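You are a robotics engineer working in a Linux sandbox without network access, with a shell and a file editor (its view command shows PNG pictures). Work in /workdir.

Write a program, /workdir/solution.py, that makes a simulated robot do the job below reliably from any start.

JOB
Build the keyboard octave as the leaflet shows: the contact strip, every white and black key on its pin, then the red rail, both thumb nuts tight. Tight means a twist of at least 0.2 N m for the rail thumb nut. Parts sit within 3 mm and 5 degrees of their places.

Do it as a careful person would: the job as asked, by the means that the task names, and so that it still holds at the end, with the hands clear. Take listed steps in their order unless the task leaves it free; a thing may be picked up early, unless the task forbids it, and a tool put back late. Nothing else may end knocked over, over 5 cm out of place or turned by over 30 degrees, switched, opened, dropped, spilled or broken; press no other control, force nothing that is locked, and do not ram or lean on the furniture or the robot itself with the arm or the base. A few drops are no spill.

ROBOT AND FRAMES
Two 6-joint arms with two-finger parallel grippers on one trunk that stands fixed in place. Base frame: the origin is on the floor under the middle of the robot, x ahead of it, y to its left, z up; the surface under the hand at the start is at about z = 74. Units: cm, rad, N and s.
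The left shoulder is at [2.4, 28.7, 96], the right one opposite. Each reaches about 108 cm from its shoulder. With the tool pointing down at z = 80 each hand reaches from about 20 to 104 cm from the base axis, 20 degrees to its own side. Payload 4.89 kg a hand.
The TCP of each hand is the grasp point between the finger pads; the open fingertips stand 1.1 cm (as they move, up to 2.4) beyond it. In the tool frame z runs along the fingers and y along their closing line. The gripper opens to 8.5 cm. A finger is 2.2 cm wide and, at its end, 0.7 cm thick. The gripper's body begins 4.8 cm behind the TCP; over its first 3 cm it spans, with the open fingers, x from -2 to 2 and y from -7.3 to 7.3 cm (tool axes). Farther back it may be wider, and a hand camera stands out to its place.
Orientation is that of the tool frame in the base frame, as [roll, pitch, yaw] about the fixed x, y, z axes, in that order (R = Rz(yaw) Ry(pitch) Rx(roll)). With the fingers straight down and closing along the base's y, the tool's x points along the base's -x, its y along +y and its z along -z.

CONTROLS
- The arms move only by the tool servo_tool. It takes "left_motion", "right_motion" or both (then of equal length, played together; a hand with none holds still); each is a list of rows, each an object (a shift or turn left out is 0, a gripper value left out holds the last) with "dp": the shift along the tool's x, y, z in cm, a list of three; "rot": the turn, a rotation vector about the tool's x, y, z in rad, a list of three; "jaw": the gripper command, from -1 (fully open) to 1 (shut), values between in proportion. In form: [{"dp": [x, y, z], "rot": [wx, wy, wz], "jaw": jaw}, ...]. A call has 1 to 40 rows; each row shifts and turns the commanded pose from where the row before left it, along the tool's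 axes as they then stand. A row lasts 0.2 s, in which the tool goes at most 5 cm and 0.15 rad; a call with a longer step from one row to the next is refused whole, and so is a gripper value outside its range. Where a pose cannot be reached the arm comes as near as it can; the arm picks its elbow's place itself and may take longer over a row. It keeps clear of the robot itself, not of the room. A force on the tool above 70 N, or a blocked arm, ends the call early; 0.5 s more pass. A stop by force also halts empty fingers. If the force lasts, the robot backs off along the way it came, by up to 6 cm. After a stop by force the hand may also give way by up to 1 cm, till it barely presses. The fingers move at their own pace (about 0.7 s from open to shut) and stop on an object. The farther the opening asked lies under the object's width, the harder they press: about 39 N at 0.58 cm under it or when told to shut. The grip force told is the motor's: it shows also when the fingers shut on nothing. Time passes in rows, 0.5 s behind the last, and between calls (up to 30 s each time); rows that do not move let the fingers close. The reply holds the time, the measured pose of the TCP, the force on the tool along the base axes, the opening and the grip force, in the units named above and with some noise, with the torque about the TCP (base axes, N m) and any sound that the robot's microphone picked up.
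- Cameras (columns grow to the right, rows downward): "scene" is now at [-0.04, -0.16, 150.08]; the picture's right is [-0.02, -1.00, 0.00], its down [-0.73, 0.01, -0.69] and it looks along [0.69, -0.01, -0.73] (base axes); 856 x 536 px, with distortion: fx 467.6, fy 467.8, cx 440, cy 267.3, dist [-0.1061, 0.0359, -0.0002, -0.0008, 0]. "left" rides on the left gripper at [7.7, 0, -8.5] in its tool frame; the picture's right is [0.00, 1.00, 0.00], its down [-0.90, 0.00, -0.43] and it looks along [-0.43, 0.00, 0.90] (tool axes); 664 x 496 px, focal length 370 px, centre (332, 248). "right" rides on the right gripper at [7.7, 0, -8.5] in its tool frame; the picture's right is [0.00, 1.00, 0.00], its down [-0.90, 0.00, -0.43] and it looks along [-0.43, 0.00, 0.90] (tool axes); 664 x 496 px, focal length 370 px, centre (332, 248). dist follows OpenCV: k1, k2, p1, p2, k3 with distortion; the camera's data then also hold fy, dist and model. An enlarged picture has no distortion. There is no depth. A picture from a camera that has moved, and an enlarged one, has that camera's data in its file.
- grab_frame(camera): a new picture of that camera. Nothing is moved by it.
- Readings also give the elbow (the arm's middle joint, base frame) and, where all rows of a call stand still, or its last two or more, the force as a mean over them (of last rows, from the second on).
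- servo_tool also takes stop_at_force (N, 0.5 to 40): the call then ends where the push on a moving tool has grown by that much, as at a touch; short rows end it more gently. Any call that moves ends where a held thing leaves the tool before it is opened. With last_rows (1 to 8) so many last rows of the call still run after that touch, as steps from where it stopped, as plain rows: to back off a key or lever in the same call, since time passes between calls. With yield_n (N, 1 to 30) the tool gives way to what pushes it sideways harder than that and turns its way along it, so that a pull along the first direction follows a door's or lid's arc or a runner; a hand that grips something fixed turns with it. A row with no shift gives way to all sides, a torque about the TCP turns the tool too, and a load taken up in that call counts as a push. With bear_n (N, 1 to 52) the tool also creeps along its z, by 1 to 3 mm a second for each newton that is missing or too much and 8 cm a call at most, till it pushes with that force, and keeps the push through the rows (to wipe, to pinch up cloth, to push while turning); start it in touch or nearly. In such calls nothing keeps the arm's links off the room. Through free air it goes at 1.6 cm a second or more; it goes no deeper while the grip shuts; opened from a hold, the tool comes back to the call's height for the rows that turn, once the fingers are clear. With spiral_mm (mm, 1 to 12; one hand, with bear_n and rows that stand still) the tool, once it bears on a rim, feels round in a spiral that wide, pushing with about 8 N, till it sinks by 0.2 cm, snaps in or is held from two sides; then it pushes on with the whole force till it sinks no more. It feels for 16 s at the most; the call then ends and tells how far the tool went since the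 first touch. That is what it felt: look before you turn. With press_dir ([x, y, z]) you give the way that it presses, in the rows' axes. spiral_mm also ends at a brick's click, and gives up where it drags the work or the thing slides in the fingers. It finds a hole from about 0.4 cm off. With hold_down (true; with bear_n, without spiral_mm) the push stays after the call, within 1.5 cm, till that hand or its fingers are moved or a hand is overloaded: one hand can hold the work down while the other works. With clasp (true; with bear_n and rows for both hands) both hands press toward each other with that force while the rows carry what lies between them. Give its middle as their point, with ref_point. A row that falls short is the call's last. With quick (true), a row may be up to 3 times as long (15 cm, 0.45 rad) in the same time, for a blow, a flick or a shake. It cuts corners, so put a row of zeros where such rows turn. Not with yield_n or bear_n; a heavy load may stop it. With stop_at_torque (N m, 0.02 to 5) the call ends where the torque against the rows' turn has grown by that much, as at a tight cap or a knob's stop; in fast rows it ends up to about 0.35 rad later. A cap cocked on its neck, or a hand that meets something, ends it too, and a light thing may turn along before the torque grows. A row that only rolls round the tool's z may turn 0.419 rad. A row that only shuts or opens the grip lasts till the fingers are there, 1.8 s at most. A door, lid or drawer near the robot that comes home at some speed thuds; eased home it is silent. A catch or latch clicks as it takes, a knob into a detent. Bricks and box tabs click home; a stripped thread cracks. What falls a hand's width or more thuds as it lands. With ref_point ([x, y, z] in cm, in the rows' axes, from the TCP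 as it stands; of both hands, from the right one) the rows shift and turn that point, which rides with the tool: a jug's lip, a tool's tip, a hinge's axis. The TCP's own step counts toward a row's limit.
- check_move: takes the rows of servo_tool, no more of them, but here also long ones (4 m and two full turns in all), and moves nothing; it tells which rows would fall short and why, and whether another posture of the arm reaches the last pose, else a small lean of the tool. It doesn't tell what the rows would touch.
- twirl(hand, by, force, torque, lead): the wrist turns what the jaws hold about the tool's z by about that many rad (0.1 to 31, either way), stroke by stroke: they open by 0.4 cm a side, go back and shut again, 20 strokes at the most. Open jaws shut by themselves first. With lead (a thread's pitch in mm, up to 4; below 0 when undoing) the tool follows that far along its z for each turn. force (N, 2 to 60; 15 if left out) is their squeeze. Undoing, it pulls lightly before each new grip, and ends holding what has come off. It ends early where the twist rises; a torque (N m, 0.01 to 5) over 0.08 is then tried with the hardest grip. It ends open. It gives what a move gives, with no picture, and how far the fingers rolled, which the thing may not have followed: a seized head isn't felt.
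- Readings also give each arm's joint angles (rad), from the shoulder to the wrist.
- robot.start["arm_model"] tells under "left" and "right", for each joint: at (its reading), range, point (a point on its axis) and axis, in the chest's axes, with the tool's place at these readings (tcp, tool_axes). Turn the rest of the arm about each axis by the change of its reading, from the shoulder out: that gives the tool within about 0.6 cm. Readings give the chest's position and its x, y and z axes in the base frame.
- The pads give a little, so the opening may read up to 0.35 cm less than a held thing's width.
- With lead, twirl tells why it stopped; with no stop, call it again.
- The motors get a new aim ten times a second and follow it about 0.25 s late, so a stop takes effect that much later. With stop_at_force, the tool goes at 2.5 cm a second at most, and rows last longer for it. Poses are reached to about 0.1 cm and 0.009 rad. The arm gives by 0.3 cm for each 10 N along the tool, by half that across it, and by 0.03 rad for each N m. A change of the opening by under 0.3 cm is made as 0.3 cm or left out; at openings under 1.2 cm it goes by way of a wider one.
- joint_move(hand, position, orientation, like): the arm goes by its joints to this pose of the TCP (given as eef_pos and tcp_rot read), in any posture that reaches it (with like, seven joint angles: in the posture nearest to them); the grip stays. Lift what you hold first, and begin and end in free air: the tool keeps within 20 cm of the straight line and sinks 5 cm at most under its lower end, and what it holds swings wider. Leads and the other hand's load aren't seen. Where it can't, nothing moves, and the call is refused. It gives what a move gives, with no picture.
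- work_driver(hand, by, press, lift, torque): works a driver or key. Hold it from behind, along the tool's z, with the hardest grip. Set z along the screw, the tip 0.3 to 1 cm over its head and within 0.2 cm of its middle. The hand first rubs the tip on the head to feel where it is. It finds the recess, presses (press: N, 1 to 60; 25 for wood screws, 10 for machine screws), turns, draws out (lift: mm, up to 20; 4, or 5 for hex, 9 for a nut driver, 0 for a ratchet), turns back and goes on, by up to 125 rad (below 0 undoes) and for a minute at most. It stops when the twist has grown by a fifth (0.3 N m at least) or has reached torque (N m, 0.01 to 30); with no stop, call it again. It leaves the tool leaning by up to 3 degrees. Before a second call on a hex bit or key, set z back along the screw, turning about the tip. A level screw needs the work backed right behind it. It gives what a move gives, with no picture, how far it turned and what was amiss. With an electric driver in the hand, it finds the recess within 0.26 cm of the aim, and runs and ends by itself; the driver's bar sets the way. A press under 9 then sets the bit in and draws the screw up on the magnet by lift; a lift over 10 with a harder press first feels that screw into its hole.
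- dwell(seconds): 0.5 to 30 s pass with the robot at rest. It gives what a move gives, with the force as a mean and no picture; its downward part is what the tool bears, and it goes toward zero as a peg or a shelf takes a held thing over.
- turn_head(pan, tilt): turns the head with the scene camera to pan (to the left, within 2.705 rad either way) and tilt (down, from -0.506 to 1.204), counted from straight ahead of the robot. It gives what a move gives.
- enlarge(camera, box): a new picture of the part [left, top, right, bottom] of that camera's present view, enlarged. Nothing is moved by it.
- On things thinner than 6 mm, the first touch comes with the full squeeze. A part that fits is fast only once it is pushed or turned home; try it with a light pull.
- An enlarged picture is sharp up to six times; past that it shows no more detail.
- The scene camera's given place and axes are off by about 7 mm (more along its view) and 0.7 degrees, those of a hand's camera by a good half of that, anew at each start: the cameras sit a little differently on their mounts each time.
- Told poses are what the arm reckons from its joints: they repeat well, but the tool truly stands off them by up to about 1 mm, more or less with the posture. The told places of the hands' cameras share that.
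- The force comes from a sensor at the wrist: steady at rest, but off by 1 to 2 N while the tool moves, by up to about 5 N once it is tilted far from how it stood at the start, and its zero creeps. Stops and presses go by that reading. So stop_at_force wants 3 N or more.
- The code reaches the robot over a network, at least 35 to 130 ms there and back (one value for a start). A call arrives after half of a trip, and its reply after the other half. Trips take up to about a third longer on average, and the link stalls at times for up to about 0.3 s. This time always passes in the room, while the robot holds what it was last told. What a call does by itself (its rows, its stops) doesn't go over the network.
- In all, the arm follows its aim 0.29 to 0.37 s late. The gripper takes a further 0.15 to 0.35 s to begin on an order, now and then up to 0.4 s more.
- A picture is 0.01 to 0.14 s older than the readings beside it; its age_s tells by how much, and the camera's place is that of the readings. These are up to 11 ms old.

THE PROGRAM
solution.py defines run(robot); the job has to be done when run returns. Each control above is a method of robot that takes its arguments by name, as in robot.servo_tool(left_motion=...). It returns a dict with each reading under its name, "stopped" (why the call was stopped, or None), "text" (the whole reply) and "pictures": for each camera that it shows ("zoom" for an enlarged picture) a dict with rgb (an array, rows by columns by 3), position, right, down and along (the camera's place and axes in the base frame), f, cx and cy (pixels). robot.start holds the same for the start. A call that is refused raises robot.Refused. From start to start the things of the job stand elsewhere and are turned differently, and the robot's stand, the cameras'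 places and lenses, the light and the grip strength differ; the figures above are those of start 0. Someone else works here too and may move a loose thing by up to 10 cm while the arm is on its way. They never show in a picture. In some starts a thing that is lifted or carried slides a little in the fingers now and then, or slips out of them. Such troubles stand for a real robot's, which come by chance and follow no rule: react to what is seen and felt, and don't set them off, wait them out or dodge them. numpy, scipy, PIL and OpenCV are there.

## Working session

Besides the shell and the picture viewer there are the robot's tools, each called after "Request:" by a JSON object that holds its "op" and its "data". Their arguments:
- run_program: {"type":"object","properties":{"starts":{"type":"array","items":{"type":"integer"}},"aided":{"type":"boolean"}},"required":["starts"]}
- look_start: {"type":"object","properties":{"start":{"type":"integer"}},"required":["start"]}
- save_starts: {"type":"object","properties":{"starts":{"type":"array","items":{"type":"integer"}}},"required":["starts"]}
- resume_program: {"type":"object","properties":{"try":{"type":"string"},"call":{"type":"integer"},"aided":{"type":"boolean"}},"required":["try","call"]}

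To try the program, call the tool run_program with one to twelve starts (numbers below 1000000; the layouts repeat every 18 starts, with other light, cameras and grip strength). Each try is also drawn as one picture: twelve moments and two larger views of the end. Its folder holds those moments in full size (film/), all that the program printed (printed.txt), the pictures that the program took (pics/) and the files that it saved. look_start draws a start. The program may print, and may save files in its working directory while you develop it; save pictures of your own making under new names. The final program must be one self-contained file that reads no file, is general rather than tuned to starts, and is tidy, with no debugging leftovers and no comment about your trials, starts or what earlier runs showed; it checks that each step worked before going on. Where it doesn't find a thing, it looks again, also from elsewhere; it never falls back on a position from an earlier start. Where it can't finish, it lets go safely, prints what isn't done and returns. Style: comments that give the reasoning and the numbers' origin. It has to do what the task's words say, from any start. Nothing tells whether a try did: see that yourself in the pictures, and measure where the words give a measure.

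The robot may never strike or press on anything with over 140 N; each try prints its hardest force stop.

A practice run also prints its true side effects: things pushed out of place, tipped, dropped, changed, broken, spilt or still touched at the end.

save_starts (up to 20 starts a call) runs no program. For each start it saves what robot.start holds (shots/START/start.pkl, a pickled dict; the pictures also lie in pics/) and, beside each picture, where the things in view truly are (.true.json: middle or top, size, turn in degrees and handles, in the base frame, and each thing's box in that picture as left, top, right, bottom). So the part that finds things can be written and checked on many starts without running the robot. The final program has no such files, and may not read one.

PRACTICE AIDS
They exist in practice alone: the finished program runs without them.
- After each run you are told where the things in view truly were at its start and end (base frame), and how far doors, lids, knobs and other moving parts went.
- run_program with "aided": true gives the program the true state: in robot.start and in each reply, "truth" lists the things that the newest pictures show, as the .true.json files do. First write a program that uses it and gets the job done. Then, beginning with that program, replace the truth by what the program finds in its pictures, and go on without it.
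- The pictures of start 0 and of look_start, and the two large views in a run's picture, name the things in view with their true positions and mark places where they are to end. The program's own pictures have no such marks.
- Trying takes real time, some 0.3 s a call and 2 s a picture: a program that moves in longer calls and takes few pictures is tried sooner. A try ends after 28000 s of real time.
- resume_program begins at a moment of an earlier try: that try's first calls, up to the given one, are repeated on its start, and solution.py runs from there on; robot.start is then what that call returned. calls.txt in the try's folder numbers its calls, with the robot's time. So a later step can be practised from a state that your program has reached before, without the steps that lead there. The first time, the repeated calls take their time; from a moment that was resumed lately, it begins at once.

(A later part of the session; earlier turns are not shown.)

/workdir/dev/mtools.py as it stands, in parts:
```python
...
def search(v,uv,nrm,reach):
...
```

Request:
{"op": "run_program", "data": {"starts": [50,21,26,59,55,33], "aided": true}}

```text
start 50: the program crashed; ended at 2101 s after 1235 calls; force stops 0; side effects: none; picture: runs/017_start50/film.png
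truly, at the start (base frame, cm): contact strip middle [90.0, 24.5, 76.6], turned -90.0 degrees; red hinge rail middle [96.0, 24.5, 76.5], turned -90.0 degrees; right notched white key middle [77.0, 32.5, 76.0], turned -87.0 degrees; twice notched white key middle [77.0, -23.5, 76.0], turned -92.0 degrees; left notched white key middle [65.8, 3.4, 75.8], turned 63.0 degrees; right notched white key middle [77.0, -29.0, 76.0], turned -88.0 degrees; twice notched white key middle [77.0, 27.0, 76.0], turned -92.0 degrees; twice notched white key middle [68.0, -12.6, 76.0], turned 116.0 degrees; left notched white key middle [77.0, 21.5, 76.0], turned -88.0 degrees; loose black key middle [103.1, -29.5, 76.2], turned 66.0 degrees; loose black key middle [93.5, -22.0, 76.5], turned -92.0 degrees; loose black key middle [103.1, -9.2, 74.6], turned 158.0 degrees; loose black key middle [89.2, -43.8, 75.4], turned 118.0 degrees; loose black key middle [91.4, -30.5, 76.5], turned 158.0 degrees; rail thumb nut middle [74.0, -35.5, 75.7], turned -90.0 degrees; rail thumb nut middle [81.0, -35.5, 75.7], turned -90.0 degrees
truly, at the end (base frame, cm): contact strip middle [87.7, -1.0, 76.2], turned 90.0 degrees; red hinge rail middle [92.5, -1.1, 79.0], turned -90.0 degrees; right notched white key middle [86.0, 6.1, 77.6], turned -90.0 degrees; twice notched white key middle [85.9, -3.4, 77.6], turned -90.0 degrees; left notched white key middle [86.0, -8.2, 77.6], turned -90.0 degrees; right notched white key middle [85.9, -1.0, 77.6], turned -90.0 degrees; twice notched white key middle [86.0, 3.6, 77.6], turned -90.0 degrees; twice notched white key middle [85.9, -5.8, 77.6], turned -90.0 degrees; left notched white key middle [85.9, 1.2, 77.6], turned -90.0 degrees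; loose black key middle [88.4, -2.3, 78.1], turned -90.0 degrees; loose black key middle [88.4, -7.0, 78.1], turned -90.0 degrees; loose black key middle [88.4, -4.5, 78.1], turned -90.0 degrees; loose black key middle [88.4, 2.4, 78.1], turned -90.0 degrees; loose black key middle [88.4, 4.8, 78.1], turned -90.0 degrees; rail thumb nut middle [73.9, 0.8, 76.3], turned -155.0 degrees; rail thumb nut middle [92.5, -11.1, 80.7], turned -89.0 degrees
 D sharp has slid too far in the fingers
Setback: the black key D sharp has slid too far in the fingers
Setback: the black key G sharp has slid too far in the fingers
Setback: the black key F sharp has slid too far in the fingers
Setback: the right arm did not arrive: stopped in row 6 (right hand): the held thing left the tool; the commanded pose is now the measured one
Setback: a thumb nut is not where it was
Setback: a thumb nut is not where it was
Setback: the thumb nut in the hand does not look right
Setback: a thumb nut is nowhere to be seen
Setback: a thumb nut is nowhere to be seen
Setback: a thumb nut is nowhere to be seen
Setback: a thumb nut is nowhere to be seen
Setback: a thumb nut is nowhere to be seen
Setback: a thumb nut is nowhere to be seen
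Setback: a thumb nut is nowhere to be seen
Traceback (most recent call last):
  File "solution.py", line 1659, in run
    job.build()
    ~~~~~~~~~^^
  File "solution.py", line 1626, in build
    self.recover()
    ~~~~~~~~~~~~^^
  File "solution.py", line 1709, in g
    r=f(s,*a,**k); return r
  File "solution.py", line 1598, in recover
    self.draw_back()
    ~~~~~~~~~~~~~~^^
  File "solution.py", line 1587, in draw_back
    arm.note(self.robot.dwell(seconds=0.5))
             ~~~~~~~~~~~~~~~~^^^^^^^^^^^^^
  File "solution.py", line 1677, in g
    if _ST['clock']>LIMIT: raise SystemError('dev time limit')
                           ^^^^^^^^^^^^^^^^^^^^^^^^^^^^^^^^^^^
SystemError: dev time limit

During handling of the above exception, another exception occurred:

Traceback (most recent call last):
  File "solution.py", line 1779, in run
    try: _run(P)
         ~~~~^^^
  File "solution.py", line 1661, in run
    job.leave()
    ~~~~~~~~~^^
  File "solution.py", line 1646, in leave
    self.recover()
    ~~~~~~~~~~~~^^
  File "solution.py", line 1709, in g
    r=f(s,*a,**k); return r
  File "solution.py", line 1598, in recover
    self.draw_back()
    ~~~~~~~~~~~~~~^^
  File "solution.py", line 1587, in draw_back
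    arm.note(self.robot.dwell(seconds=0.5))
             ~~~~~~~~~~~~~~~~^^^^^^^^^^^^^
  File "solution.py", line 1677, in g
    if _ST['clock']>LIMIT: raise SystemError('dev time limit')
                           ^^^^^^^^^^^^^^^^^^^^^^^^^^^^^^^^^^^
SystemError: dev time limit

start 21: the program ran to its end; ended at 1999 s after 1004 calls; force stops 0; side effects: none; picture: runs/017_start21/film.png
truly, at the start (base frame, cm): contact strip middle [85.0, 29.5, 76.6], turned -90.0 degrees; red hinge rail middle [91.0, 29.5, 76.5], turned -90.0 degrees; right notched white key middle [72.0, 37.5, 76.0], turned -87.0 degrees; twice notched white key middle [72.0, -18.5, 76.0], turned -92.0 degrees; left notched white key middle [59.8, 10.9, 75.7], turned -118.0 degrees; right notched white key middle [72.0, -24.0, 76.0], turned -88.0 degrees; twice notched white key middle [72.0, 32.0, 76.0], turned -92.0 degrees; twice notched white key middle [72.0, -13.0, 76.0], turned -87.0 degrees; left notched white key middle [72.0, 26.5, 76.0], turned -88.0 degrees; loose black key middle [66.0, -5.9, 76.5], turned 129.0 degrees; loose black key middle [90.2, -20.9, 76.5], turned -41.0 degrees; loose black key middle [98.3, -22.6, 74.6], turned 4.0 degrees; loose black key middle [95.1, -34.2, 76.5], turned -118.0 degrees; loose black key middle [88.4, -40.8, 74.6], turned 1.0 degrees; rail thumb nut middle [69.0, -30.5, 75.7], turned -90.0 degrees; rail thumb nut middle [76.0, -30.5, 75.7], turned -90.0 degrees
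truly, at the end (base frame, cm): contact strip middle [82.9, 3.8, 76.2], turned -90.0 degrees; red hinge rail middle [87.8, 3.8, 79.0], turned 90.0 degrees; right notched white key middle [81.3, 11.0, 77.6], turned -90.0 degrees; twice notched white key middle [81.2, 1.6, 77.6], turned -90.0 degrees; left notched white key middle [81.2, 6.2, 77.6], turned -90.0 degrees; right notched white key middle [81.2, 3.9, 77.6], turned -91.0 degrees; twice notched white key middle [81.3, 8.6, 77.6], turned -90.0 degrees; twice notched white key middle [81.2, -0.9, 77.6], turned -90.0 degrees; left notched white key middle [81.2, -3.2, 77.6], turned -90.0 degrees; loose black key middle [83.7, -2.0, 78.1], turned -90.0 degrees; loose black key middle [83.7, 9.8, 78.1], turned -90.0 degrees; loose black key middle [83.6, 2.7, 78.1], turned -90.0 degrees; loose black key middle [83.7, 0.4, 78.1], turned -91.0 degrees; loose black key middle [83.7, 7.4, 78.1], turned -90.0 degrees; rail thumb nut middle [87.7, 13.9, 80.1], turned -98.0 degrees; rail thumb nut middle [87.6, -6.1, 80.1], turned -101.0 degrees
Setback: the black key G sharp has slid too far in the fingers
Setback: the right arm did not arrive: stopped in row 11 (right hand): the held thing left the tool; the commanded pose is now the measured one
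Setback: a black key is not where it was
Setback: the black key G sharp has slid too far in the fingers
Setback: the black key G sharp has slid too far in the fingers
Setback: the black key G sharp has slid too far in the fingers
Setback: the black key G sharp does not go onto its pins
Setback: a black key is not where it was
Setback: no part can be gripped as it lies
Setback: the black key C sharp has slid too far in the fingers
Setback: the black key C sharp has slid too far in the fingers
Setback: the black key C sharp has slid too far in the fingers
Setback: the black key C sharp has slid too far in the fingers
The left thumb nut is tight at 0.40 N m.
The right thumb nut is tight at 0.46 N m.
The octave is built and both nuts are tight.

start 26: the program ran to its end; ended at 1425 s after 782 calls; force stops 0; side effects: none; picture: runs/017_start26/film.png
truly, at the start (base frame, cm): contact strip middle [90.0, 19.5, 76.6], turned -90.0 degrees; red hinge rail middle [96.0, 19.5, 76.5], turned -90.0 degrees; right notched white key middle [77.0, 27.5, 76.0], turned -87.0 degrees; twice notched white key middle [77.0, -28.5, 76.0], turned -92.0 degrees; left notched white key middle [66.0, 9.9, 75.9], turned -112.0 degrees; right notched white key middle [77.0, -34.0, 76.0], turned -88.0 degrees; twice notched white key middle [77.0, 22.0, 76.0], turned -92.0 degrees; twice notched white key middle [63.9, -2.7, 75.7], turned -126.0 degrees; left notched white key middle [77.0, 16.5, 76.0], turned -88.0 degrees; loose black key middle [98.0, -14.5, 76.5], turned 8.0 degrees; loose black key middle [71.9, -22.6, 76.5], turned -56.0 degrees; loose black key middle [96.5, -26.6, 76.5], turned 60.0 degrees; loose black key middle [98.0, -48.6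, 76.1], turned -157.0 degrees; loose black key middle [93.5, -40.5, 76.5], turned -88.0 degrees; rail thumb nut middle [74.0, -40.5, 75.7], turned -90.0 degrees; rail thumb nut middle [81.0, -40.5, 75.7], turned -90.0 degrees
truly, at the end (base frame, cm): contact strip middle [87.6, -6.1, 76.2], turned 90.0 degrees; red hinge rail middle [92.4, -6.1, 79.0], turned -91.0 degrees; right notched white key middle [85.9, 1.0, 77.6], turned -90.0 degrees; twice notched white key middle [85.8, -10.8, 77.6], turned -90.0 degrees; left notched white key middle [85.9, -13.1, 77.6], turned -90.0 degrees; right notched white key middle [85.9, -6.1, 77.6], turned -90.0 degrees; twice notched white key middle [85.9, -8.4, 77.6], turned -90.0 degrees; twice notched white key middle [85.9, -1.4, 77.6], turned -90.0 degrees; left notched white key middle [86.0, -3.8, 77.6], turned -90.0 degrees; loose black key middle [88.3, -7.2, 78.1], turned -90.0 degrees; loose black key middle [88.3, -11.9, 78.1], turned -90.0 degrees; loose black key middle [88.3, -9.6, 78.1], turned -90.0 degrees; loose black key middle [88.3, -0.3, 78.1], turned -90.0 degrees; loose black key middle [88.4, -2.6, 78.1], turned -90.0 degrees; rail thumb nut middle [92.4, 3.9, 80.1], turned -48.0 degrees; rail thumb nut middle [92.4, -16.1, 80.1], turned -97.0 degrees
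Setback: the black key A sharp has slid too far in the fingers
Setback: the black key G sharp has slid too far in the fingers
Setback: the black key C sharp has slid too far in the fingers
The left thumb nut is tight at 0.32 N m.
The right thumb nut is tight at 0.33 N m.
The octave is built and both nuts are tight.

start 59: the program ran to its end; ended at 1604 s after 813 calls; force stops 0; side effects: none; picture: runs/017_start59/film.png
truly, at the start (base frame, cm): contact strip middle [90.0, 34.5, 76.6], turned -90.0 degrees; red hinge rail middle [96.0, 34.5, 76.5], turned -90.0 degrees; right notched white key middle [77.0, 42.5, 76.0], turned -87.0 degrees; twice notched white key middle [77.0, -13.5, 76.0], turned -92.0 degrees; left notched white key middle [79.4, 26.4, 76.0], turned -105.0 degrees; right notched white key middle [77.0, -19.0, 76.0], turned -88.0 degrees; twice notched white key middle [77.0, 37.0, 76.0], turned -92.0 degrees; twice notched white key middle [70.0, -3.0, 76.0], turned -17.0 degrees; left notched white key middle [65.7, 8.1, 75.8], turned 87.0 degrees; loose black key middle [97.5, -9.0, 76.5], turned 95.0 degrees; loose black key middle [73.0, -33.2, 75.4], turned -70.0 degrees; loose black key middle [104.2, -20.6, 75.4], turned -170.0 degrees; loose black key middle [86.7, -31.9, 75.4], turned 84.0 degrees; loose black key middle [93.5, -18.2, 76.5], turned 35.0 degrees; rail thumb nut middle [74.0, -25.5, 75.7], turned -90.0 degrees; rail thumb nut middle [81.0, -25.5, 75.7], turned -90.0 degrees
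truly, at the end (base frame, cm): contact strip middle [87.7, 8.9, 76.2], turned -90.0 degrees; red hinge rail middle [92.5, 8.8, 79.0], turned 89.0 degrees; right notched white key middle [86.0, 16.0, 77.6], turned -90.0 degrees; twice notched white key middle [86.0, 6.6, 77.6], turned -90.0 degrees; left notched white key middle [86.0, 11.3, 77.6], turned -90.0 degrees; right notched white key middle [86.0, 8.9, 77.6], turned -91.0 degrees; twice notched white key middle [86.0, 13.7, 77.6], turned -90.0 degrees; twice notched white key middle [86.0, 4.3, 77.6], turned -91.0 degrees; left notched white key middle [85.9, 1.9, 77.6], turned -91.0 degrees; loose black key middle [88.4, 7.8, 78.1], turned -90.0 degrees; loose black key middle [88.4, 5.4, 78.1], turned -90.0 degrees; loose black key middle [88.4, 12.5, 78.1], turned -90.0 degrees; loose black key middle [88.4, 14.9, 78.1], turned -91.0 degrees; loose black key middle [88.3, 3.1, 78.1], turned -91.0 degrees; rail thumb nut middle [92.5, 18.9, 80.1], turned -99.0 degrees; rail thumb nut middle [92.4, -1.1, 80.1], turned -96.0 degrees
Setback: the black key G sharp has slid too far in the fingers
Setback: the black key F sharp has slid too far in the fingers
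Setback: the black key F sharp has slid too far in the fingers
Setback: the black key F sharp has slid too far in the fingers
Setback: the black key F sharp has slid too far in the fingers
Setback: the black key F sharp has slid too far in the fingers
The left thumb nut is tight at 0.40 N m.
The right thumb nut is tight at 0.34 N m.
The octave is built and both nuts are tight.

start 55: the program ran to its end; ended at 1794 s after 938 calls; force stops 0; side effects: none; picture: runs/017_start55/film.png
truly, at the start (base frame, cm): contact strip middle [85.0, 39.5, 76.6], turned -90.0 degrees; red hinge rail middle [91.0, 39.5, 76.5], turned -90.0 degrees; right notched white key middle [72.0, 47.5, 76.0], turned -87.0 degrees; twice notched white key middle [72.0, -8.5, 76.0], turned -92.0 degrees; left notched white key middle [72.0, 31.0, 76.0], turned -93.0 degrees; right notched white key middle [72.0, -14.0, 76.0], turned -88.0 degrees; twice notched white key middle [72.0, 42.0, 76.0], turned -92.0 degrees; twice notched white key middle [57.8, 5.1, 75.0], turned 78.0 degrees; left notched white key middle [72.0, 36.5, 76.0], turned -88.0 degrees; loose black key middle [75.4, -1.7, 76.5], turned -68.0 degrees; loose black key middle [91.5, -4.0, 76.5], turned 135.0 degrees; loose black key middle [87.5, -25.1, 76.6], turned 11.0 degrees; loose black key middle [94.0, -22.1, 76.5], turned -164.0 degrees; loose black key middle [76.8, -28.2, 75.4], turned -71.0 degrees; rail thumb nut middle [69.0, -20.5, 75.7], turned -90.0 degrees; rail thumb nut middle [76.0, -20.5, 75.7], turned -90.0 degrees
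truly, at the end (base frame, cm): contact strip middle [82.7, 13.9, 76.2], turned -90.0 degrees; red hinge rail middle [87.4, 13.9, 79.0], turned 90.0 degrees; right notched white key middle [81.0, 21.0, 77.6], turned -90.0 degrees; twice notched white key middle [81.0, 9.3, 77.6], turned -90.0 degrees; left notched white key middle [81.0, 16.2, 77.6], turned -90.0 degrees; right notched white key middle [81.0, 13.9, 77.6], turned -90.0 degrees; twice notched white key middle [81.0, 18.6, 77.6], turned -90.0 degrees; twice notched white key middle [81.0, 11.6, 77.6], turned -90.0 degrees; left notched white key middle [81.0, 6.8, 77.6], turned -90.0 degrees; loose black key middle [83.4, 8.1, 78.1], turned -90.0 degrees; loose black key middle [83.5, 19.8, 78.1], turned -90.0 degrees; loose black key middle [83.4, 12.7, 78.1], turned -90.0 degrees; loose black key middle [83.4, 10.5, 78.1], turned -90.0 degrees; loose black key middle [83.4, 17.5, 78.1], turned -90.0 degrees; rail thumb nut middle [87.5, 24.0, 80.1], turned 67.0 degrees; rail thumb nut middle [87.4, 3.9, 80.7], turned -77.0 degrees
Setback: the black key G sharp has slid too far in the fingers
Setback: the black key G sharp has slid too far in the fingers
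Setback: the black key G sharp has slid too far in the fingers
Setback: the black key G sharp does not go onto its pins
Setback: the black key G sharp has slid too far in the fingers
Setback: the black key G sharp has slid too far in the fingers
Setback: the black key F sharp has slid too far in the fingers
Setback: the black key F sharp has slid too far in the fingers
Setback: the left arm did not arrive: stopped in row 7 (left hand): the held thing left the tool; the commanded pose is now the measured one
Setback: the left thumb nut did not go down
Setback: the left thumb nut did not go down
Setback: the left arm did not arrive: stopped in row 3 (left hand): the held thing left the tool; the commanded pose is now the measured one
Setback: the left thumb nut did not go down
Setback: the left thumb nut did not go down
Setback: the left thumb nut did not go down
Setback: the left thumb nut did not go down
Setback: the left thumb nut did not go down
Setback: the left thumb nut did not go down
Setback: the left thumb nut did not go down
Not done: left thumb nut, tightening the left thumb nut, tightening the right thumb nut

start 33: the program ran to its end; ended at 1367 s after 655 calls; force stops 0; side effects: none; picture: runs/017_start33/film.png
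truly, at the start (base frame, cm): contact strip middle [85.0, 34.5, 76.6], turned -90.0 degrees; red hinge rail middle [91.0, 34.5, 76.5], turned -90.0 degrees; right notched white key middle [72.0, 42.5, 76.0], turned -87.0 degrees; twice notched white key middle [72.0, -13.5, 76.0], turned -92.0 degrees; left notched white key middle [97.0, 37.5, 75.6], turned -171.0 degrees; right notched white key middle [72.0, -19.0, 76.0], turned -88.0 degrees; twice notched white key middle [72.0, 37.0, 76.0], turned -92.0 degrees; twice notched white key middle [60.2, 4.3, 75.8], turned -121.0 degrees; left notched white key middle [72.0, 31.5, 76.0], turned -88.0 degrees; loose black key middle [97.3, -28.3, 75.4], turned 2.0 degrees; loose black key middle [98.2, -5.4, 74.6], turned 2.0 degrees; loose black key middle [61.2, -14.5, 75.4], turned -180.0 degrees; loose black key middle [89.1, -5.4, 76.5], turned -83.0 degrees; loose black key middle [90.3, -33.7, 75.4], turned 117.0 degrees; rail thumb nut middle [69.0, -25.5, 75.7], turned -90.0 degrees; rail thumb nut middle [76.0, -25.5, 75.7], turned -90.0 degrees
truly, at the end (base frame, cm): contact strip middle [82.8, 9.0, 76.2], turned -90.0 degrees; red hinge rail middle [87.7, 9.0, 79.0], turned 90.0 degrees; right notched white key middle [81.2, 16.1, 77.6], turned -90.0 degrees; twice notched white key middle [81.1, 6.7, 77.6], turned -90.0 degrees; left notched white key middle [81.1, 1.9, 77.6], turned -90.0 degrees; right notched white key middle [81.0, 9.0, 77.6], turned -90.0 degrees; twice notched white key middle [81.1, 13.7, 77.6], turned -90.0 degrees; twice notched white key middle [81.1, 4.3, 77.6], turned -90.0 degrees; left notched white key middle [81.1, 11.3, 77.6], turned -90.0 degrees; loose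 black key middle [83.6, 5.5, 78.1], turned -90.0 degrees; loose black key middle [83.6, 12.5, 78.1], turned -90.0 degrees; loose black key middle [83.6, 14.9, 78.1], turned -90.0 degrees; loose black key middle [83.6, 3.2, 78.1], turned -90.0 degrees; loose black key middle [83.6, 7.9, 78.1], turned -90.0 degrees; rail thumb nut middle [87.6, 19.0, 80.1], turned -109.0 degrees; rail thumb nut middle [87.6, -1.0, 80.1], turned -96.0 degrees
Setback: the black key G sharp has slid too far in the fingers
Setback: no part can be gripped as it lies
The left thumb nut is tight at 0.48 N m.
The right thumb nut is tight at 0.31 N m.
The octave is built and both nuts are tight.
```

```bash
cd /workdir && grep -n -A60 "insert black" runs/017_start59/trace.txt | cut -c1-230 | sed -n 1,150p
```

```text
90:[237 445] insert black key A sharp [ 2.45 -5.89  1.  ]
91-[240 451]   load [ 0.17 -0.07  0.    0.44  0.52 -0.24] ev [0.84 0.9  0.95 0.95] REL [ 0.2   0.05  3.76  0.23  0.57 -0.17] ch [86.07  8.89] -0.1 open 1.15 [88.7, 3.2, 81.9] yaw-90.0 tilt3
92-[242 456]    stop row 10 (right hand): the force on the tool changed by as much as [87.95, 3.12, 82.23] [0.3, 0.3, 0.0]
93-[244 456]   load [ 0.17 -0.08  0.    0.33  0.66 -0.19] ev [0.87 0.83 0.97 0.95] REL [-0.    0.01  1.74 -0.38  0.26 -0.09] ch [86.07  8.88] -0.1 open 1.15 [88.4, 3.2, 79.9] yaw-90.0 tilt2
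94-[247 458]   load [ 0.21 -0.05  0.03  0.44  1.07 -0.18] ev [0.94 0.87 0.96 0.96] REL [-0.02  0.    2.56 -0.27  0.55 -0.11] ch [86.09  8.88] -0.1 open 1.15 [88.4, 3.1, 80.7] yaw-90.0 tilt2
95-[249 462]    stop row 9 (right hand): the force on the tool changed by as much as  [87.88, 3.1, 82.2] [0.4, -0.3, -0.7]
96-[251 462]   load [ 0.22 -0.05  0.03  0.24  1.09 -0.26] ev [0.92 0.95 0.95 0.95] REL [-0.01  0.04  1.74  0.21  0.41 -0.02] ch [86.07  8.91] -0.2 open 1.15 [88.4, 3.2, 79.9] yaw-90.0 tilt3
97-[254 464]   load [ 0.15 -0.06  0.04  0.39  1.5  -0.22] ev [0.92 0.86 0.97 0.96] REL [ 0.01 -0.01  2.64 -0.09  0.3  -0.04] ch [86.06  8.89] -0.2 open 1.15 [88.5, 3.1, 80.8] yaw-90.0 tilt2
98-[256 468]    stop row 8 (right hand): the force on the tool changed by as much as  [87.87, 3.15, 82.26] [0.5, -0.3, -0.3]
99-[258 468]   load [ 0.18 -0.07  0.04  0.34  1.45 -0.26] ev [0.92 0.95 0.95 0.96] REL [-0.02  0.07  1.82 -0.02  0.08  0.08] ch [86.08  8.88] -0.2 open 1.15 [88.4, 3.2, 80.0] yaw-90.0 tilt3
100-[261 470]   load [ 0.18 -0.06  0.05  0.41  1.42 -0.26] ev [0.87 0.9  0.94 0.95] REL [-0.02  0.07  2.65  0.05  0.05  0.1 ] ch [86.07  8.91] -0.2 open 1.15 [88.4, 3.2, 80.8] yaw-90.0 tilt3
101-[265 475]   load [ 0.13 -0.05  0.03  0.18  0.92 -0.12] ev [0.93 0.88 0.93 0.95] REL [-0.09 -0.06  0.82 -0.19 -0.45  0.14] ch [86.07  8.88] -0.1 open 1.15 [88.4, 3.1, 79.0] yaw-90.0 tilt2
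102-[269 483]    stop row 13 (right hand): the force on the tool changed by as much as [87.92, 3.05, 82.09] [0.2, -0.2, 0.8]
103-[270 484]   pressed -0.04
104-[270 484] state saved; filled 9
105-[270 484] take black key0 [ 72.95 -33.32  75.51] h20 r0 p-0 r x-1.6 z1.41 lean0.15 fl0 sl0.00 pl0.60 w1.10
106-[274 502]   took: refit [ 0.01  0.01 -0.   -0.06  0.05  0.08] open 1.12 off [-0.02 -0.01  0.05 -0.12  0.35  0.24] true loose black  [73.0, -33.3, 75.5] yaw-70.0 tilt0
107:[275 503] insert black key G sharp [ 2.45 -3.54  1.  ]
108-[278 508]   load [ 0.11 -0.03  0.03 -0.13 -0.02 -0.03] ev [0.96 1.   0.98 0.96] REL [ 0.14 -0.09  3.8  -0.1  -0.19 -0.19] ch [86.09  8.88] -0.2 open 1.12 [88.5, 5.3, 82.0] yaw-90.0 tilt1
109-[278 508]   ! insert the black key G sharp has slid too far in the fingers
110-[278 508] recover
111-[283 519]   chassis [86.09  8.88]
112-[283 519] put_down right
113-[285 530]    stop row 17 (right hand): the force on the tool changed by as much as [72.02, -5.12, 78.95] [0.5, 0.2, -0.4]
114-[287 533] state saved; filled 9
115-[287 533] survey black key
116-[291 536] inspect black key [74.09 -5.15] -> [('black key0 [73.98 -5.17 76.55] h0 r0 p-0', 'true loose black  [73.9, -5.1, 76.5] yaw-90.0 tilt0')]
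117-[291 536]  missing [0, 0, 0, 0, 0] mat [84.02  8.88 75.1 ]
118-[291 536] state saved; filled 9
119-[291 536] take black key0 [73.98 -5.17 76.55] h0 r0 p-0 l x0.0 z1.25 lean0.00 fl0 sl0.00 pl0.60 w1.10
120-[296 551]   took: refit [ 0.    0.09 -0.   -0.05  0.1  -0.04] open 1.15 off [-0.03 -0.07 -0.04 -0.08  0.08 -0.07] true loose black  [73.9, -5.1, 76.6] yaw-90.0 tilt2
121:[297 553] insert black key G sharp [ 2.45 -3.54  1.  ]
122-[300 556]   load [-0.07 -0.01 -0.01  0.38  0.71 -0.1 ] ev [0.93 1.   0.95 0.93] REL [-0.01 -0.08  3.73  0.41  0.88  0.04] ch [86.02  8.95] -0.1 open 1.15 [88.5, 5.4, 81.9] yaw-90.0 tilt2
123-[304 561]   load [-0.08 -0.03  0.01  0.14  0.62  0.09] ev [0.96 0.83 0.88 0.92] REL [-0.03 -0.04  1.17 -0.47 -0.46  0.1 ] ch [86.04  8.93] -0.1 open 1.15 [88.5, 5.4, 79.3] yaw-90.0 tilt2
124-[308 569]    stop row 14 (left hand): the force on the tool changed by as much as  [88.56, 5.39, 81.99] [0.5, 0.5, 1.0]
125-[309 570]   pressed 0.00
126-[309 570] state saved; filled 10
127-[311 583] take black key0 [97.54 -9.13 76.56] h-175 r0 p-0 r x0.0 z1.56 lean-0.30 fl1 sl0.00 pl0.60 w1.10
128-[315 595]   took: refit [ 0.01  0.01  0.    0.01  0.03 -0.01] open 1.15 off [-0.05  0.11  0.03 -0.19 -0.2   0.09] true loose black  [97.5, -9.0, 76.6] yaw95.0 tilt2
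129-[316 596] put_down right
130-[318 607]    stop row 17 (right hand): the force on the tool changed by as much as [74.84, -5.2, 78.99] [0.1, 0.5, 0.8]
131-[320 610] state saved; filled 10
132-[320 610] survey black key
133-[324 618] inspect black key [74.1 -5.2] -> [('black key0 [74.18 -5.18 76.55] h0 r0 p0', 'true loose black  [74.1, -5.1, 76.5] yaw-90.0 tilt0')]
134-[324 618]  missing [0, 0, 0, 0, 0] mat [84.02  8.88 75.1 ]
135-[324 618] state saved; filled 10
136-[324 618] take black key0 [74.18 -5.18 76.55] h0 r0 p0 l x0.0 z1.25 lean0.00 fl0 sl0.00 pl0.60 w1.10
137-[329 632]   took: refit [-0.03  0.06  0.   -0.02 -0.02 -0.1 ] open 1.12 off [-0.12 -0.02 -0.03 -0.11  0.13  0.12] true loose black  [74.1, -5.1, 76.6] yaw-90.0 tilt1
138:[330 634] insert black key F sharp [ 2.45 -1.18  1.  ]
139-[333 637]   load [-0.12 -0.02 -0.   -0.02  0.02 -0.08] ev [0.98 0.98 0.97 0.94] REL [-0.1  -0.02  3.79 -0.34 -0.27 -0.18] ch [86.04  8.96] -0.1 open 1.12 [88.4, 7.8, 81.9] yaw-90.0 tilt1
140-[335 642]    stop row 9 (left hand): the force on the tool changed by as much as w [88.55, 7.81, 82.17] [0.1, 0.1, 1.6]
141-[337 642]   load [-0.13  0.01 -0.02  0.06  0.05  0.02] ev [0.97 1.   0.89 0.94] REL [-0.03  0.02  1.79 -0.03 -0.06  0.35] ch [86.01  8.98] -0.1 open 1.12 [88.4, 7.8, 80.0] yaw-90.0 tilt1
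142-[340 644]   load [-0.1   0.02 -0.03 -0.01  0.04  0.02] ev [1.   1.   0.94 0.93] REL [-0.04  0.01  2.57 -0.1  -0.07  0.34] ch [86.05  8.98] -0.1 open 1.12 [88.4, 7.8, 80.7] yaw-90.0 tilt1
143-[342 649]    stop row 9 (left hand): the force on the tool changed by as much as w [88.65, 7.73, 82.17] [-0.3, 0.0, 1.5]
144-[344 649]   load [-0.09 -0.01 -0.04  0.01  0.01 -0.03] ev [1.   0.94 0.89 0.95] REL [ 0.08 -0.06  1.77 -0.08 -0.22 -0.16] ch [86.05  8.96] -0.1 open 1.12 [88.5, 7.7, 80.0] yaw-90.0 tilt1
145-[347 651]   load [-0.09 -0.01 -0.03 -0.03  0.11 -0.03] ev [0.99 0.96 0.94 0.94] REL [ 0.05 -0.05  2.6  -0.12 -0.   -0.19] ch [86.04  8.98] -0.1 open 1.12 [88.5, 7.8, 80.8] yaw-90.0 tilt1
146-[349 656]    stop row 8 (left hand): the force on the tool changed by as much as w [88.55, 7.84, 82.17] [0.8, -0.6, 1.6]
147-[351 656]   load [-0.12 -0.02 -0.04  0.08 -0.15 -0.08] ev [0.98 1.   0.89 0.94] REL [-0.04  0.07  1.77  0.4  -0.15  0.27] ch [86.02  8.95] -0.1 open 1.12 [88.4, 7.9, 79.9] yaw-90.0 tilt1
148-[354 658]   load [-0.11 -0.01 -0.03  0.    0.11 -0.  ] ev [0.97 1.   0.96 0.93] REL [-0.05  0.07  2.58  0.32 -0.01  0.19] ch [86.04  8.95] -0.1 open 1.12 [88.4, 7.9, 80.8] yaw-90.0 tilt1
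149-[356 662]    stop row 9 (left hand): the force on the tool changed by as much as w [88.58, 7.72, 82.17] [0.1, 0.6, 1.2]
150-[358 662]   load [-0.1  -0.02 -0.03  0.08 -0.09 -0.01] ev [0.98 0.96 0.89 0.94] REL [-0.01 -0.06  1.78  0.17 -0.09  0.23] ch [86.05  8.95] -0.1 open 1.12 [88.5, 7.7, 79.9] yaw-90.0 tilt1
151-[361 664]   load [-0.12 -0.   -0.01  0.01  0.76  0.02] ev [1.   1.   0.95 0.94] REL [-0.01 -0.05  2.6   0.09  0.76  0.21] ch [86.04  8.96] -0.1 open 1.12 [88.5, 7.7, 80.7] yaw-90.0 tilt1
152-[363 669]    stop row 8 (left hand): the force on the tool changed by as much as w [88.65, 7.76, 82.2] [0.4, 0.0, 1.6]
153-[365 669]   load [-0.13  0.01  0.02  0.03  0.9  -0.01] ev [0.97 1.   0.88 0.94] REL [ 0.07 -0.03  1.86 -0.29  0.27 -0.15] ch [86.05  8.97] -0.1 open 1.12 [88.5, 7.8, 80.0] yaw-90.0 tilt1
154-[368 671]   load [-0.15 -0.01  0.03  0.12  0.99 -0.  ] ev [0.98 1.   0.94 0.94] REL [ 0.09 -0.03  2.65 -0.25  0.31 -0.21] ch [86.03  8.97] -0.1 open 1.12 [88.6, 7.8, 80.8] yaw-90.0 tilt1
155-[368 671]   ! insert the black key F sharp has slid too far in the fingers
156-[368 671] recover
157-[373 681]   chassis [86.03  8.97]
158-[373 681] put_down left
159-[375 692]    stop row 17 (left hand): the force on the tool changed by as much as  [74.07, -5.06, 78.81] [-0.2, 0.3, 0.6]
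160-[377 695] state saved; filled 10
161-[377 695] survey black key
162-[382 705] inspect black key [73.97 -5.08] -> [('black key0 [74.   -5.13 76.55] h-0 r0 p0', 'true loose black  [74.0, -5.0, 76.5] yaw-90.0 tilt0')]
163-[382 705]  missing [0, 0, 0, 0, 0] mat [84.02  8.88 75.1 ]
164-[382 705] state saved; filled 10
165-[382 705] take black key0 [74.   -5.13 76.55] h-0 r0 p0 l x0.0 z1.25 lean0.00 fl0 sl0.00 pl0.60 w1.10
166-[387 719]   took: refit [-0.02  0.06  0.   -0.01 -0.07 -0.1 ] open 1.15 off [ 0.01 -0.04  0.02 -0.1   0.19  0.43] true loose black  [74.0, -5.1, 76.6] yaw-90.0 tilt2
167:[388 721] insert black key F sharp [ 2.45 -1.18  1.  ]
168-[391 724]   load [ 0.03 -0.03  0.04  0.18  0.76  0.02] ev [0.99 1.   0.95 0.93] REL [-0.05  0.07  3.86  0.09  0.24  0.33] ch [86.05  8.96] -0.1 open 1.15 [88.4, 7.9, 82.0] yaw-90.0 tilt2
169-[391 724]   ! insert the black key F sharp has slid too far in the fingers
170-[391 724] recover
171-[396 734]   chassis [86.05  8.96]
172-[396 734] put_down left
173-[398 746]    stop row 18 (left hand): the force on the tool changed by as much as  [73.94, -5.07, 78.78] [0.1, -0.1, 0.7]
174-[400 749] state saved; filled 10
175-[400 749] survey black key
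176-[405 758] inspect black key [74.01 -5.11] -> [('black key0 [74.   -5.13 76.55] h-0 r0 p-0', 'true loose black  [74.0, -5.0, 76.5] yaw-90.0 tilt0')]
177-[405 758]  missing [0, 0, 0, 0, 0] mat [84.02  8.88 75.1 ]
178-[405 758] state saved; filled 10
179-[405 758] take black key0 [74.   -5.13 76.55] h-0 r0 p-0 l x0.0 z1.25 lean0.00 fl0 sl0.00 pl0.60 w1.10
180-[410 773]   took: refit [ 0.01  0.07 -0.   -0.02  0.12 -0.13] open 1.12 off [-0.09  0.1   0.01 -0.34 -0.17  0.4 ] true loose black  [74.0, -4.9, 76.6] yaw-91.0 tilt1
181:[411 775] insert black key F sharp [ 2.45 -1.18  1.  ]
182-[414 778]   load [-0.12  0.02  0.02 -0.06  0.83  0.25] ev [0.85 1.   0.94 0.93] REL [-0.13  0.11  3.77 -0.26  0.94  0.56] ch [86.04  8.98] -0.1 open 1.12 [88.4, 7.9, 81.9] yaw-90.0 tilt1
183-[414 778]   ! insert the black key F sharp has slid too far in the fingers
184-[414 778] recover
185-[419 788]   chassis [86.04  8.98]
186-[419 788] put_down left
187-[421 799]    stop row 17 (left hand): the force on the tool changed by as much as  [74.14, -5.1, 78.84] [0.3, 0.6, 1.2]
188-[423 802] state saved; filled 10
189-[423 802] survey black key
190-[428 811] inspect black key [74.07 -5.07] -> [('black key0 [74.05 -5.17 76.55] h-0 r0 p-0', 'true loose black  [74.0, -5.1, 76.5] yaw-90.0 tilt0')]
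191-[428 811]  missing [0, 0, 0, 0, 0] mat [84.02  8.88 75.1 ]
192-[428 811] state saved; filled 10
193-[428 811] take black key0 [74.05 -5.17 76.55] h-0 r0 p-0 l x0.0 z1.25 lean0.00 fl0 sl0.00 pl0.60 w1.10
194-[433 826]   took: refit [ 0.01  0.07  0.   -0.02 -0.06 -0.07] open 1.15 off [-0.07  0.06 -0.06  0.01  0.34  0.08] true loose black  [74.1, -5.0, 76.6] yaw-90.0 tilt2
195:[434 828] insert black key F sharp [ 2.45 -1.18  1.  ]
196-[437 831]   load [-0.06  0.   -0.01  0.05 -0.37  0.52] ev [0.84 1.   0.95 0.94] REL [-0.16  0.08  3.85  0.09 -0.59  0.4 ] ch [86.05  8.95] -0.1 open 1.15 [88.3, 7.8, 82.0] yaw-90.0 tilt2
197-[439 836]    stop row 9 (left hand): the force on the tool changed by as much as w [88.63, 7.81, 82.16] [0.2, -0.2, 1.2]
198-[441 836]   load [-0.05  0.03 -0.01 -0.02 -0.45  0.2 ] ev [0.91 0.98 0.95 0.95] REL [ 0.08  0.05  1.79 -0.11 -0.22 -0.31] ch [86.04  8.96] -0.1 open 1.15 [88.5, 7.8, 79.9] yaw-91.0 tilt2
199-[444 838]   load [-0.08  0.   -0.01 -0.15  0.58  0.19] ev [0.95 1.   0.96 0.94] REL [ 0.05 -0.04  2.52 -0.23  0.87 -0.33] ch [86.04  8.94] -0.1 open 1.15 [88.5, 7.7, 80.6] yaw-91.0 tilt2
200-[446 842]    stop row 8 (left hand): the force on the tool changed by as much as w [88.46, 7.76, 82.23] [0.1, 0.1, 1.3]
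201-[448 842]   load [-0.05  0.02 -0.01 -0.04  0.68  0.3 ] ev [0.86 1.   0.96 0.95] REL [-0.03  0.01  1.87 -0.02 -0.01  0.32] ch [86.04  8.95] -0.1 open 1.15 [88.4, 7.8, 80.0] yaw-90.0 tilt2
202-[451 844]   load [-0.07  0.02  0.   -0.06  0.79  0.31] ev [0.76 1.   0.97 0.95] REL [-0.04  0.02  2.63 -0.04  0.11  0.32] ch [86.05  8.96] -0.1 open 1.12 [88.4, 7.8, 80.8] yaw-90.0 tilt2
203-[451 844]   ! insert the black key F sharp has slid too far in the fingers
204-[451 844] recover
205-[456 854]   chassis [86.05  8.96]
206-[456 854] put_down left
207-[458 866]    stop row 18 (left hand): the force on the tool changed by as much as  [74.13, -5.06, 78.89] [0.4, 0.5, 0.6]
208-[460 869] state saved; filled 10
209-[460 869] survey black key
210-[465 879] inspect black key [74.12 -5.03] -> [('black key0 [74.13 -5.13 76.55] h0 r0 p0', 'true loose black  [74.1, -5.1, 76.5] yaw-90.0 tilt0')]
211-[465 879]  missing [0, 0, 0, 0, 0] mat [84.02  8.88 75.1 ]
212-[465 879] state saved; filled 10
213-[465 879] take black key0 [74.13 -5.13 76.55] h0 r0 p0 l x0.0 z1.25 lean0.00 fl0 sl0.00 pl0.60 w1.10
214-[470 893]   took: refit [ 0.03  0.06 -0.   -0.04  0.11 -0.13] open 1.12 off [-0.02  0.    0.02  0.16 -0.11 -0.21] true loose black  [74.1, -5.1, 76.6] yaw-90.0 tilt0
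215:[471 895] insert black key F sharp [ 2.45 -1.18  1.  ]
216-[474 898]   load [-0.07 -0.03  0.   -0.33  0.2  -0.16] ev [0.95 1.   0.97 0.93] REL [-0.04 -0.02  3.78 -0.24  0.43 -0.39] ch [86.04  8.94] -0.1 open 1.12 [88.4, 7.8, 81.9] yaw-90.0 tilt1
217-[474 898]   ! insert the black key F sharp has slid too far in the fingers
218-[474 898] recover
219-[479 908]   chassis [86.04  8.94]
220-[479 908] put_down left
221-[481 920]    stop row 18 (left hand): the force on the tool changed by as much as  [74.03, -5.07, 78.76] [0.5, 0.5, 1.3]
222-[483 922] state saved; filled 10
223-[483 922] survey black key
224-[488 932] inspect black key [73.97 -5.06] -> [('black key0 [73.94 -5.09 76.55] h0 r0 p-0', 'true loose black  [73.9, -5.0, 76.5] yaw-90.0 tilt0')]
225-[488 932]  missing [0, 0, 0, 0, 0] mat [84.02  8.88 75.1 ]
226-[488 932] state saved; filled 10
227-[488 932] take black key0 [73.94 -5.09 76.55] h0 r0 p-0 l x0.0 z1.25 lean0.00 fl0 sl0.00 pl0.60 w1.10
228-[493 947]   took: refit [-0.03  0.07  0.   -0.01 -0.04 -0.1 ] open 1.12 off [-0.02  0.02 -0.05  0.01  0.04 -0.02] true loose black  [73.9, -5.0, 76.6] yaw-90.0 tilt0
229:[494 948] insert black key F sharp [ 2.45 -1.18  1.  ]
230-[497 952]   load [ 0.01 -0.02 -0.01 -0.48  0.01 -0.04] ev [0.9  1.   0.97 0.95] REL [-0.09  0.04  3.87 -0.5   0.01  0.07] ch [86.04  8.95] -0.1 open 1.12 [88.4, 7.8, 82.0] yaw-90.0 tilt0
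231-[501 957]   load [-0.02  0.01  0.01 -0.05  0.6   0.03] ev [0.93 0.98 0.94 0.94] REL [-0.01 -0.02  1.08  0.44  0.61  0.17] ch [86.03  8.97] -0.1 open 1.12 [88.5, 7.8, 79.2] yaw-90.0 tilt0
232-[505 965]    stop row 13 (left hand): the force on the tool changed by as much as  [88.49, 7.84, 81.98] [-0.2, 0.5, 1.0]
233-[506 966]   pressed -0.01
234-[506 966] state saved; filled 11
235-[508 975] take black key0 [104.19 -20.82  75.51] h-80 r0 p0 r x0.0 z1.25 lean0.00 fl0 sl-0.36 pl0.60 w1.10
236-[512 986]   took: refit [-0.15  0.09 -0.    0.15  0.01  0.56] open 1.15 off [ 0.03 -0.06 -0.03 -0.22  0.17  0.33] true loose black  [104.2, -20.6, 75.6] yaw-170.0 tilt20
237-[513 988] put_down right
238-[515 995]    stop row 18 (right hand): the force on the tool changed by as much as [74.0, -5.08, 78.75] [0.4, 0.0, 1.1]
239-[517 998] state saved; filled 11
```

```bash
cd /workdir && cat > dev/s_ins.py <<'EOF'
import re,sys,glob,numpy as np
np.set_printoptions(precision=2,suppress=True,linewidth=200)
pat=sys.argv[1]; kind=sys.argv[2]
for d in sorted(glob.glob('runs/'+pat)):
    L=open(d+'/trace.txt').read().splitlines(); name=None; out=[]
    for l in L:
        m=re.search(r'\] take (.*)',l)
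        if m: tk=l[l.rfind(' x')-1:]
        m=re.search(r'\] insert (.*?) \[',l)
        if m:
            name=m.group(1); 
            if kind in name: out.append('\n%s %-18s %s | '%(d[-7:],name,tk[:22]))
            stop=False
        if name and kind in name:
            if 'stop row' in l: stop=True
            m=re.search(r'REL \[(.*?)\]',l)
            if m:
                r=np.array(m.group(1).split(),float)
                if r[2]<2.2 or stop: out.append('%s(%.2f %.2f z%.2f y%.1f) '%('S' if stop else 'OK',r[0],r[1],r[2],r[5]))
                stop=False
            if '! insert' in l: out.append('FAIL '+l[-24:]); name=None
            if 'pressed' in l: out.append(l[l.find('pressed'):]); name=None
    print(''.join(out))
EOF
python dev/s_ins.py '017_*' black | cut -c1-330
```

```text
start21 black key A sharp  r x0.0 z1.25 lean0.00  | S(0.01 0.09 z1.77 y-0.1) OK(-0.03 0.08 z0.73 y-0.1) pressed 0.09
start21 black key G sharp  r x0.0 z1.25 lean0.00  | FAIL d too far in the fingers
start21 black key G sharp  r x0.0 z1.25 lean0.00  | FAIL  is now the measured one
start21 black key G sharp  r x0.0 z1.25 lean0.00  | FAIL d too far in the fingers
start21 black key G sharp  r x0.0 z1.25 lean0.00  | S(-0.04 0.09 z2.29 y0.2) FAIL d too far in the fingers
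start21 black key G sharp  r x0.0 z1.25 lean0.00  | FAIL d too far in the fingers
start21 black key G sharp  r x0.0 z1.25 lean0.00  | S(0.01 0.10 z2.23 y0.2) S(-0.06 -0.03 z1.79 y-0.1) S(-0.01 0.05 z1.80 y0.4) S(-0.00 -0.04 z1.77 y-0.0) S(0.14 0.00 z1.81 y-0.2) S(-0.18 0.04 z1.76 y0.3) FAIL oes not go onto its pins
start21 black key G sharp  r x0.0 z1.25 lean0.00  | S(-0.14 -0.01 z1.86 y0.2) OK(0.01 -0.05 z1.06 y-0.2) pressed 0.09
start21 black key F sharp  r x0.0 z1.25 lean0.00  | S(0.04 -0.04 z1.78 y-0.1) S(-0.02 -0.02 z1.78 y-0.1) S(-0.01 0.08 z1.85 y-0.1) OK(-0.03 -0.05 z1.12 y0.0) pressed 0.07
start21 black key D sharp  r x-1.6 z1.25 lean0.00 | S(0.06 0.01 z1.73 y0.5) S(0.04 0.02 z1.70 y0.4) S(0.04 0.14 z1.69 y0.5) OK(0.10 -0.08 z0.67 y0.5) pressed 0.08
start21 black key C sharp  l x0.0 z1.25 lean0.00  | FAIL d too far in the fingers
start21 black key C sharp  l x0.0 z1.25 lean0.00  | FAIL d too far in the fingers
start21 black key C sharp  l x0.0 z1.25 lean0.00  | S(0.02 0.05 z1.82 y0.1) FAIL d too far in the fingers
start21 black key C sharp  l x0.0 z1.25 lean0.00  | FAIL d too far in the fingers
start21 black key C sharp  l x0.0 z1.25 lean0.00  | S(0.04 0.06 z1.84 y0.0) S(-0.11 -0.00 z1.82 y-0.1) S(0.06 0.09 z1.79 y-0.0) OK(-0.02 -0.06 z1.09 y-0.1) pressed 0.08

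start26 black key A sharp  r x-3.2 z1.50 lean0.30 | S(-0.53 -0.01 z2.30 y-0.4) FAIL d too far in the fingers
start26 black key F sharp  r x0.0 z1.25 lean0.00  | S(-0.08 -0.03 z1.83 y0.2) S(-0.07 0.03 z1.85 y-0.3) OK(0.04 0.00 z0.67 y0.1) pressed 0.04
start26 black key A sharp  r x0.0 z1.25 lean0.00  | S(-0.05 -0.11 z1.72 y0.1) OK(0.01 0.10 z0.71 y-0.5) pressed 0.03
start26 black key G sharp  r x1.0 z1.25 lean0.00  | FAIL d too far in the fingers
start26 black key G sharp  r x0.0 z1.25 lean0.00  | OK(-0.02 -0.00 z1.09 y-0.3) pressed 0.03
start26 black key D sharp  r x-1.6 z1.25 lean0.00 | S(0.02 -0.03 z1.79 y-0.1) S(0.02 0.04 z1.80 y-0.2) S(0.02 0.03 z1.78 y0.3) OK(0.04 -0.04 z0.68 y-0.1) pressed 0.03
start26 black key C sharp  r x-1.6 z1.41 lean0.15 | S(-0.06 0.07 z1.81 y0.2) FAIL d too far in the fingers
start26 black key C sharp  l x0.0 z1.41 lean0.15  | OK(-0.05 0.00 z1.00 y-0.0) pressed 0.11

start33 black key A sharp  r x0.0 z1.25 lean0.00  | S(-0.01 -0.00 z1.69 y-0.1) OK(0.01 -0.05 z0.70 y-0.0) pressed 0.10
start33 black key G sharp  r x-1.6 z1.41 lean0.15 | S(-0.03 -0.05 z1.83 y-0.1) S(-0.04 0.07 z1.83 y0.2) FAIL d too far in the fingers
start33 black key G sharp  l x0.0 z1.25 lean0.00  | OK(0.03 0.02 z1.06 y0.1) pressed 0.06
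start33 black key F sharp  r x-1.6 z1.25 lean0.00 | OK(-0.01 0.01 z1.06 y-0.1) pressed 0.12
start33 black key D sharp  l x0.0 z1.25 lean0.00  | OK(-0.05 0.03 z0.74 y-0.1) pressed 0.05
start33 black key C sharp  l x0.0 z1.25 lean0.00  | OK(0.03 0.04 z1.09 y-0.2) pressed 0.06

start50 black key A sharp  r x0.0 z1.25 lean0.00  | S(-0.10 0.04 z1.81 y0.4) S(-0.02 0.02 z1.84 y-0.0) S(-0.03 0.00 z1.85 y0.0) OK(-0.06 -0.05 z0.85 y-0.0) pressed 0.07
start50 black key G sharp  r x0.0 z1.25 lean0.00  | FAIL d too far in the fingers
start50 black key C sharp  l x0.0 z1.25 lean0.00  | OK(-0.04 0.03 z0.72 y-0.1) pressed 0.05
start50 black key G sharp  r x0.0 z1.25 lean0.00  | FAIL d too far in the fingers
start50 black key D sharp  l x-1.6 z1.25 lean0.00 | FAIL d too far in the fingers
start50 black key D sharp  l x-1.6 z1.25 lean0.00 | FAIL d too far in the fingers
start50 black key D sharp  l x-1.6 z1.25 lean0.00 | FAIL d too far in the fingers
start50 black key D sharp  l x-1.6 z1.25 lean0.00 | FAIL d too far in the fingers
start50 black key D sharp  l x-1.6 z1.25 lean0.00 | S(0.04 0.05 z1.83 y0.2) S(-0.02 -0.02 z1.85 y-0.3) S(0.07 0.04 z1.87 y0.0) S(0.06 -0.12 z1.68 y0.2) S(0.02 -0.02 z1.82 y-0.2) S(-0.14 -0.02 z1.83 y-0.3) FAIL oes not go onto its pins
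start50 black key D sharp  l x-1.6 z1.25 lean0.00 | FAIL d too far in the fingers
start50 black key D sharp  l x-1.6 z1.25 lean0.00 | FAIL d too far in the fingers
start50 black key D sharp  l x-1.6 z1.25 lean0.00 | FAIL d too far in the fingers
start50 black key D sharp  l x-1.6 z1.25 lean0.00 | S(-0.10 0.01 z1.78 y0.2) FAIL d too far in the fingers
start50 black key D sharp  l x-1.6 z1.25 lean0.00 | OK(-0.13 0.03 z1.06 y-0.3) pressed 0.05
start50 black key G sharp  r x0.0 z1.25 lean0.00  | FAIL d too far in the fingers
start50 black key G sharp  r x0.0 z1.25 lean0.00  | S(-0.05 0.05 z1.83 y0.1) S(0.02 -0.07 z1.83 y0.0) S(0.01 0.08 z1.79 y-0.4) S(-0.02 -0.03 z1.85 y0.1) S(0.06 -0.03 z1.82 y0.1) OK(-0.04 0.05 z1.10 y0.0) pressed 0.03
start50 black key F sharp  r x-1.6 z1.25 lean0.00 | S(-0.00 0.00 z1.82 y0.1) FAIL d too far in the fingers
start50 black key F sharp  l x0.0 z1.41 lean0.15  | OK(-0.08 0.06 z1.08 y0.1) pressed 0.06

start55 black key A sharp  l x0.0 z1.25 lean0.00  | OK(0.01 -0.04 z0.74 y-0.2) pressed 0.07
start55 black key G sharp  r x0.0 z1.41 lean0.15  | S(-0.04 -0.02 z1.84 y-0.3) S(-0.02 0.03 z1.77 y0.1) S(0.00 0.14 z1.79 y0.3) S(-0.15 -0.04 z1.94 y0.6) FAIL d too far in the fingers
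start55 black key G sharp  l x0.0 z1.25 lean0.00  | FAIL d too far in the fingers
start55 black key G sharp  l x0.0 z1.25 lean0.00  | FAIL d too far in the fingers
start55 black key G sharp  l x0.0 z1.25 lean0.00  | S(-0.03 -0.01 z1.85 y-0.2) S(-0.01 0.02 z1.81 y0.2) S(0.01 0.05 z1.76 y-0.2) S(-0.05 -0.10 z1.81 y0.2) S(-0.02 0.03 z1.40 y0.2) S(-0.13 -0.00 z1.89 y-0.3) FAIL oes not go onto its pins
start55 black key G sharp  l x0.0 z1.25 lean0.00  | FAIL d too far in the fingers
start55 black key G sharp  l x0.0 z1.25 lean0.00  | FAIL d too far in the fingers
start55 black key G sharp  l x0.0 z1.25 lean0.00  | OK(0.03 -0.06 z1.07 y0.1) pressed 0.07
start55 black key F sharp  r x-1.6 z1.41 lean0.15 | FAIL d too far in the fingers
start55 black key F sharp  l x0.0 z1.25 lean0.00  | FAIL d too far in the fingers
start55 black key F sharp  l x0.0 z1.25 lean0.00  | S(0.02 0.02 z1.75 y0.2) OK(0.06 0.04 z1.13 y-0.2) pressed 0.06
start55 black key D sharp  r x-1.6 z1.55 lean0.30 | OK(-0.13 -0.06 z0.77 y-0.3) pressed 0.15
start55 black key C sharp  l x0.0 z1.25 lean0.00  | OK(-0.01 0.03 z1.03 y-0.1) pressed 0.06

start59 black key A sharp  r x0.0 z1.41 lean0.15  | S(-0.00 0.01 z1.74 y-0.1) S(-0.01 0.04 z1.74 y-0.0) S(-0.02 0.07 z1.82 y0.1) OK(-0.09 -0.06 z0.82 y0.1) pressed -0.04
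start59 black key G sharp  r x-1.6 z1.41 lean0.15 | FAIL d too far in the fingers
start59 black key G sharp  l x0.0 z1.25 lean0.00  | OK(-0.03 -0.04 z1.17 y0.1) pressed 0.00
start59 black key F sharp  l x0.0 z1.25 lean0.00  | S(-0.03 0.02 z1.79 y0.3) S(0.08 -0.06 z1.77 y-0.2) S(-0.04 0.07 z1.77 y0.3) S(-0.01 -0.06 z1.78 y0.2) S(0.07 -0.03 z1.86 y-0.1) FAIL d too far in the fingers
start59 black key F sharp  l x0.0 z1.25 lean0.00  | FAIL d too far in the fingers
start59 black key F sharp  l x0.0 z1.25 lean0.00  | FAIL d too far in the fingers
start59 black key F sharp  l x0.0 z1.25 lean0.00  | S(0.08 0.05 z1.79 y-0.3) S(-0.03 0.01 z1.87 y0.3) FAIL d too far in the fingers
start59 black key F sharp  l x0.0 z1.25 lean0.00  | FAIL d too far in the fingers
start59 black key F sharp  l x0.0 z1.25 lean0.00  | OK(-0.01 -0.02 z1.08 y0.2) pressed -0.01
start59 black key D sharp  l x0.0 z1.25 lean0.00  | OK(-0.10 -0.03 z0.83 y0.0) pressed 0.00
start59 black key C sharp  l x0.0 z1.25 lean0.00  | S(0.02 0.02 z1.73 y-0.3) OK(0.02 0.05 z1.02 y-0.2) pressed 0.01
```

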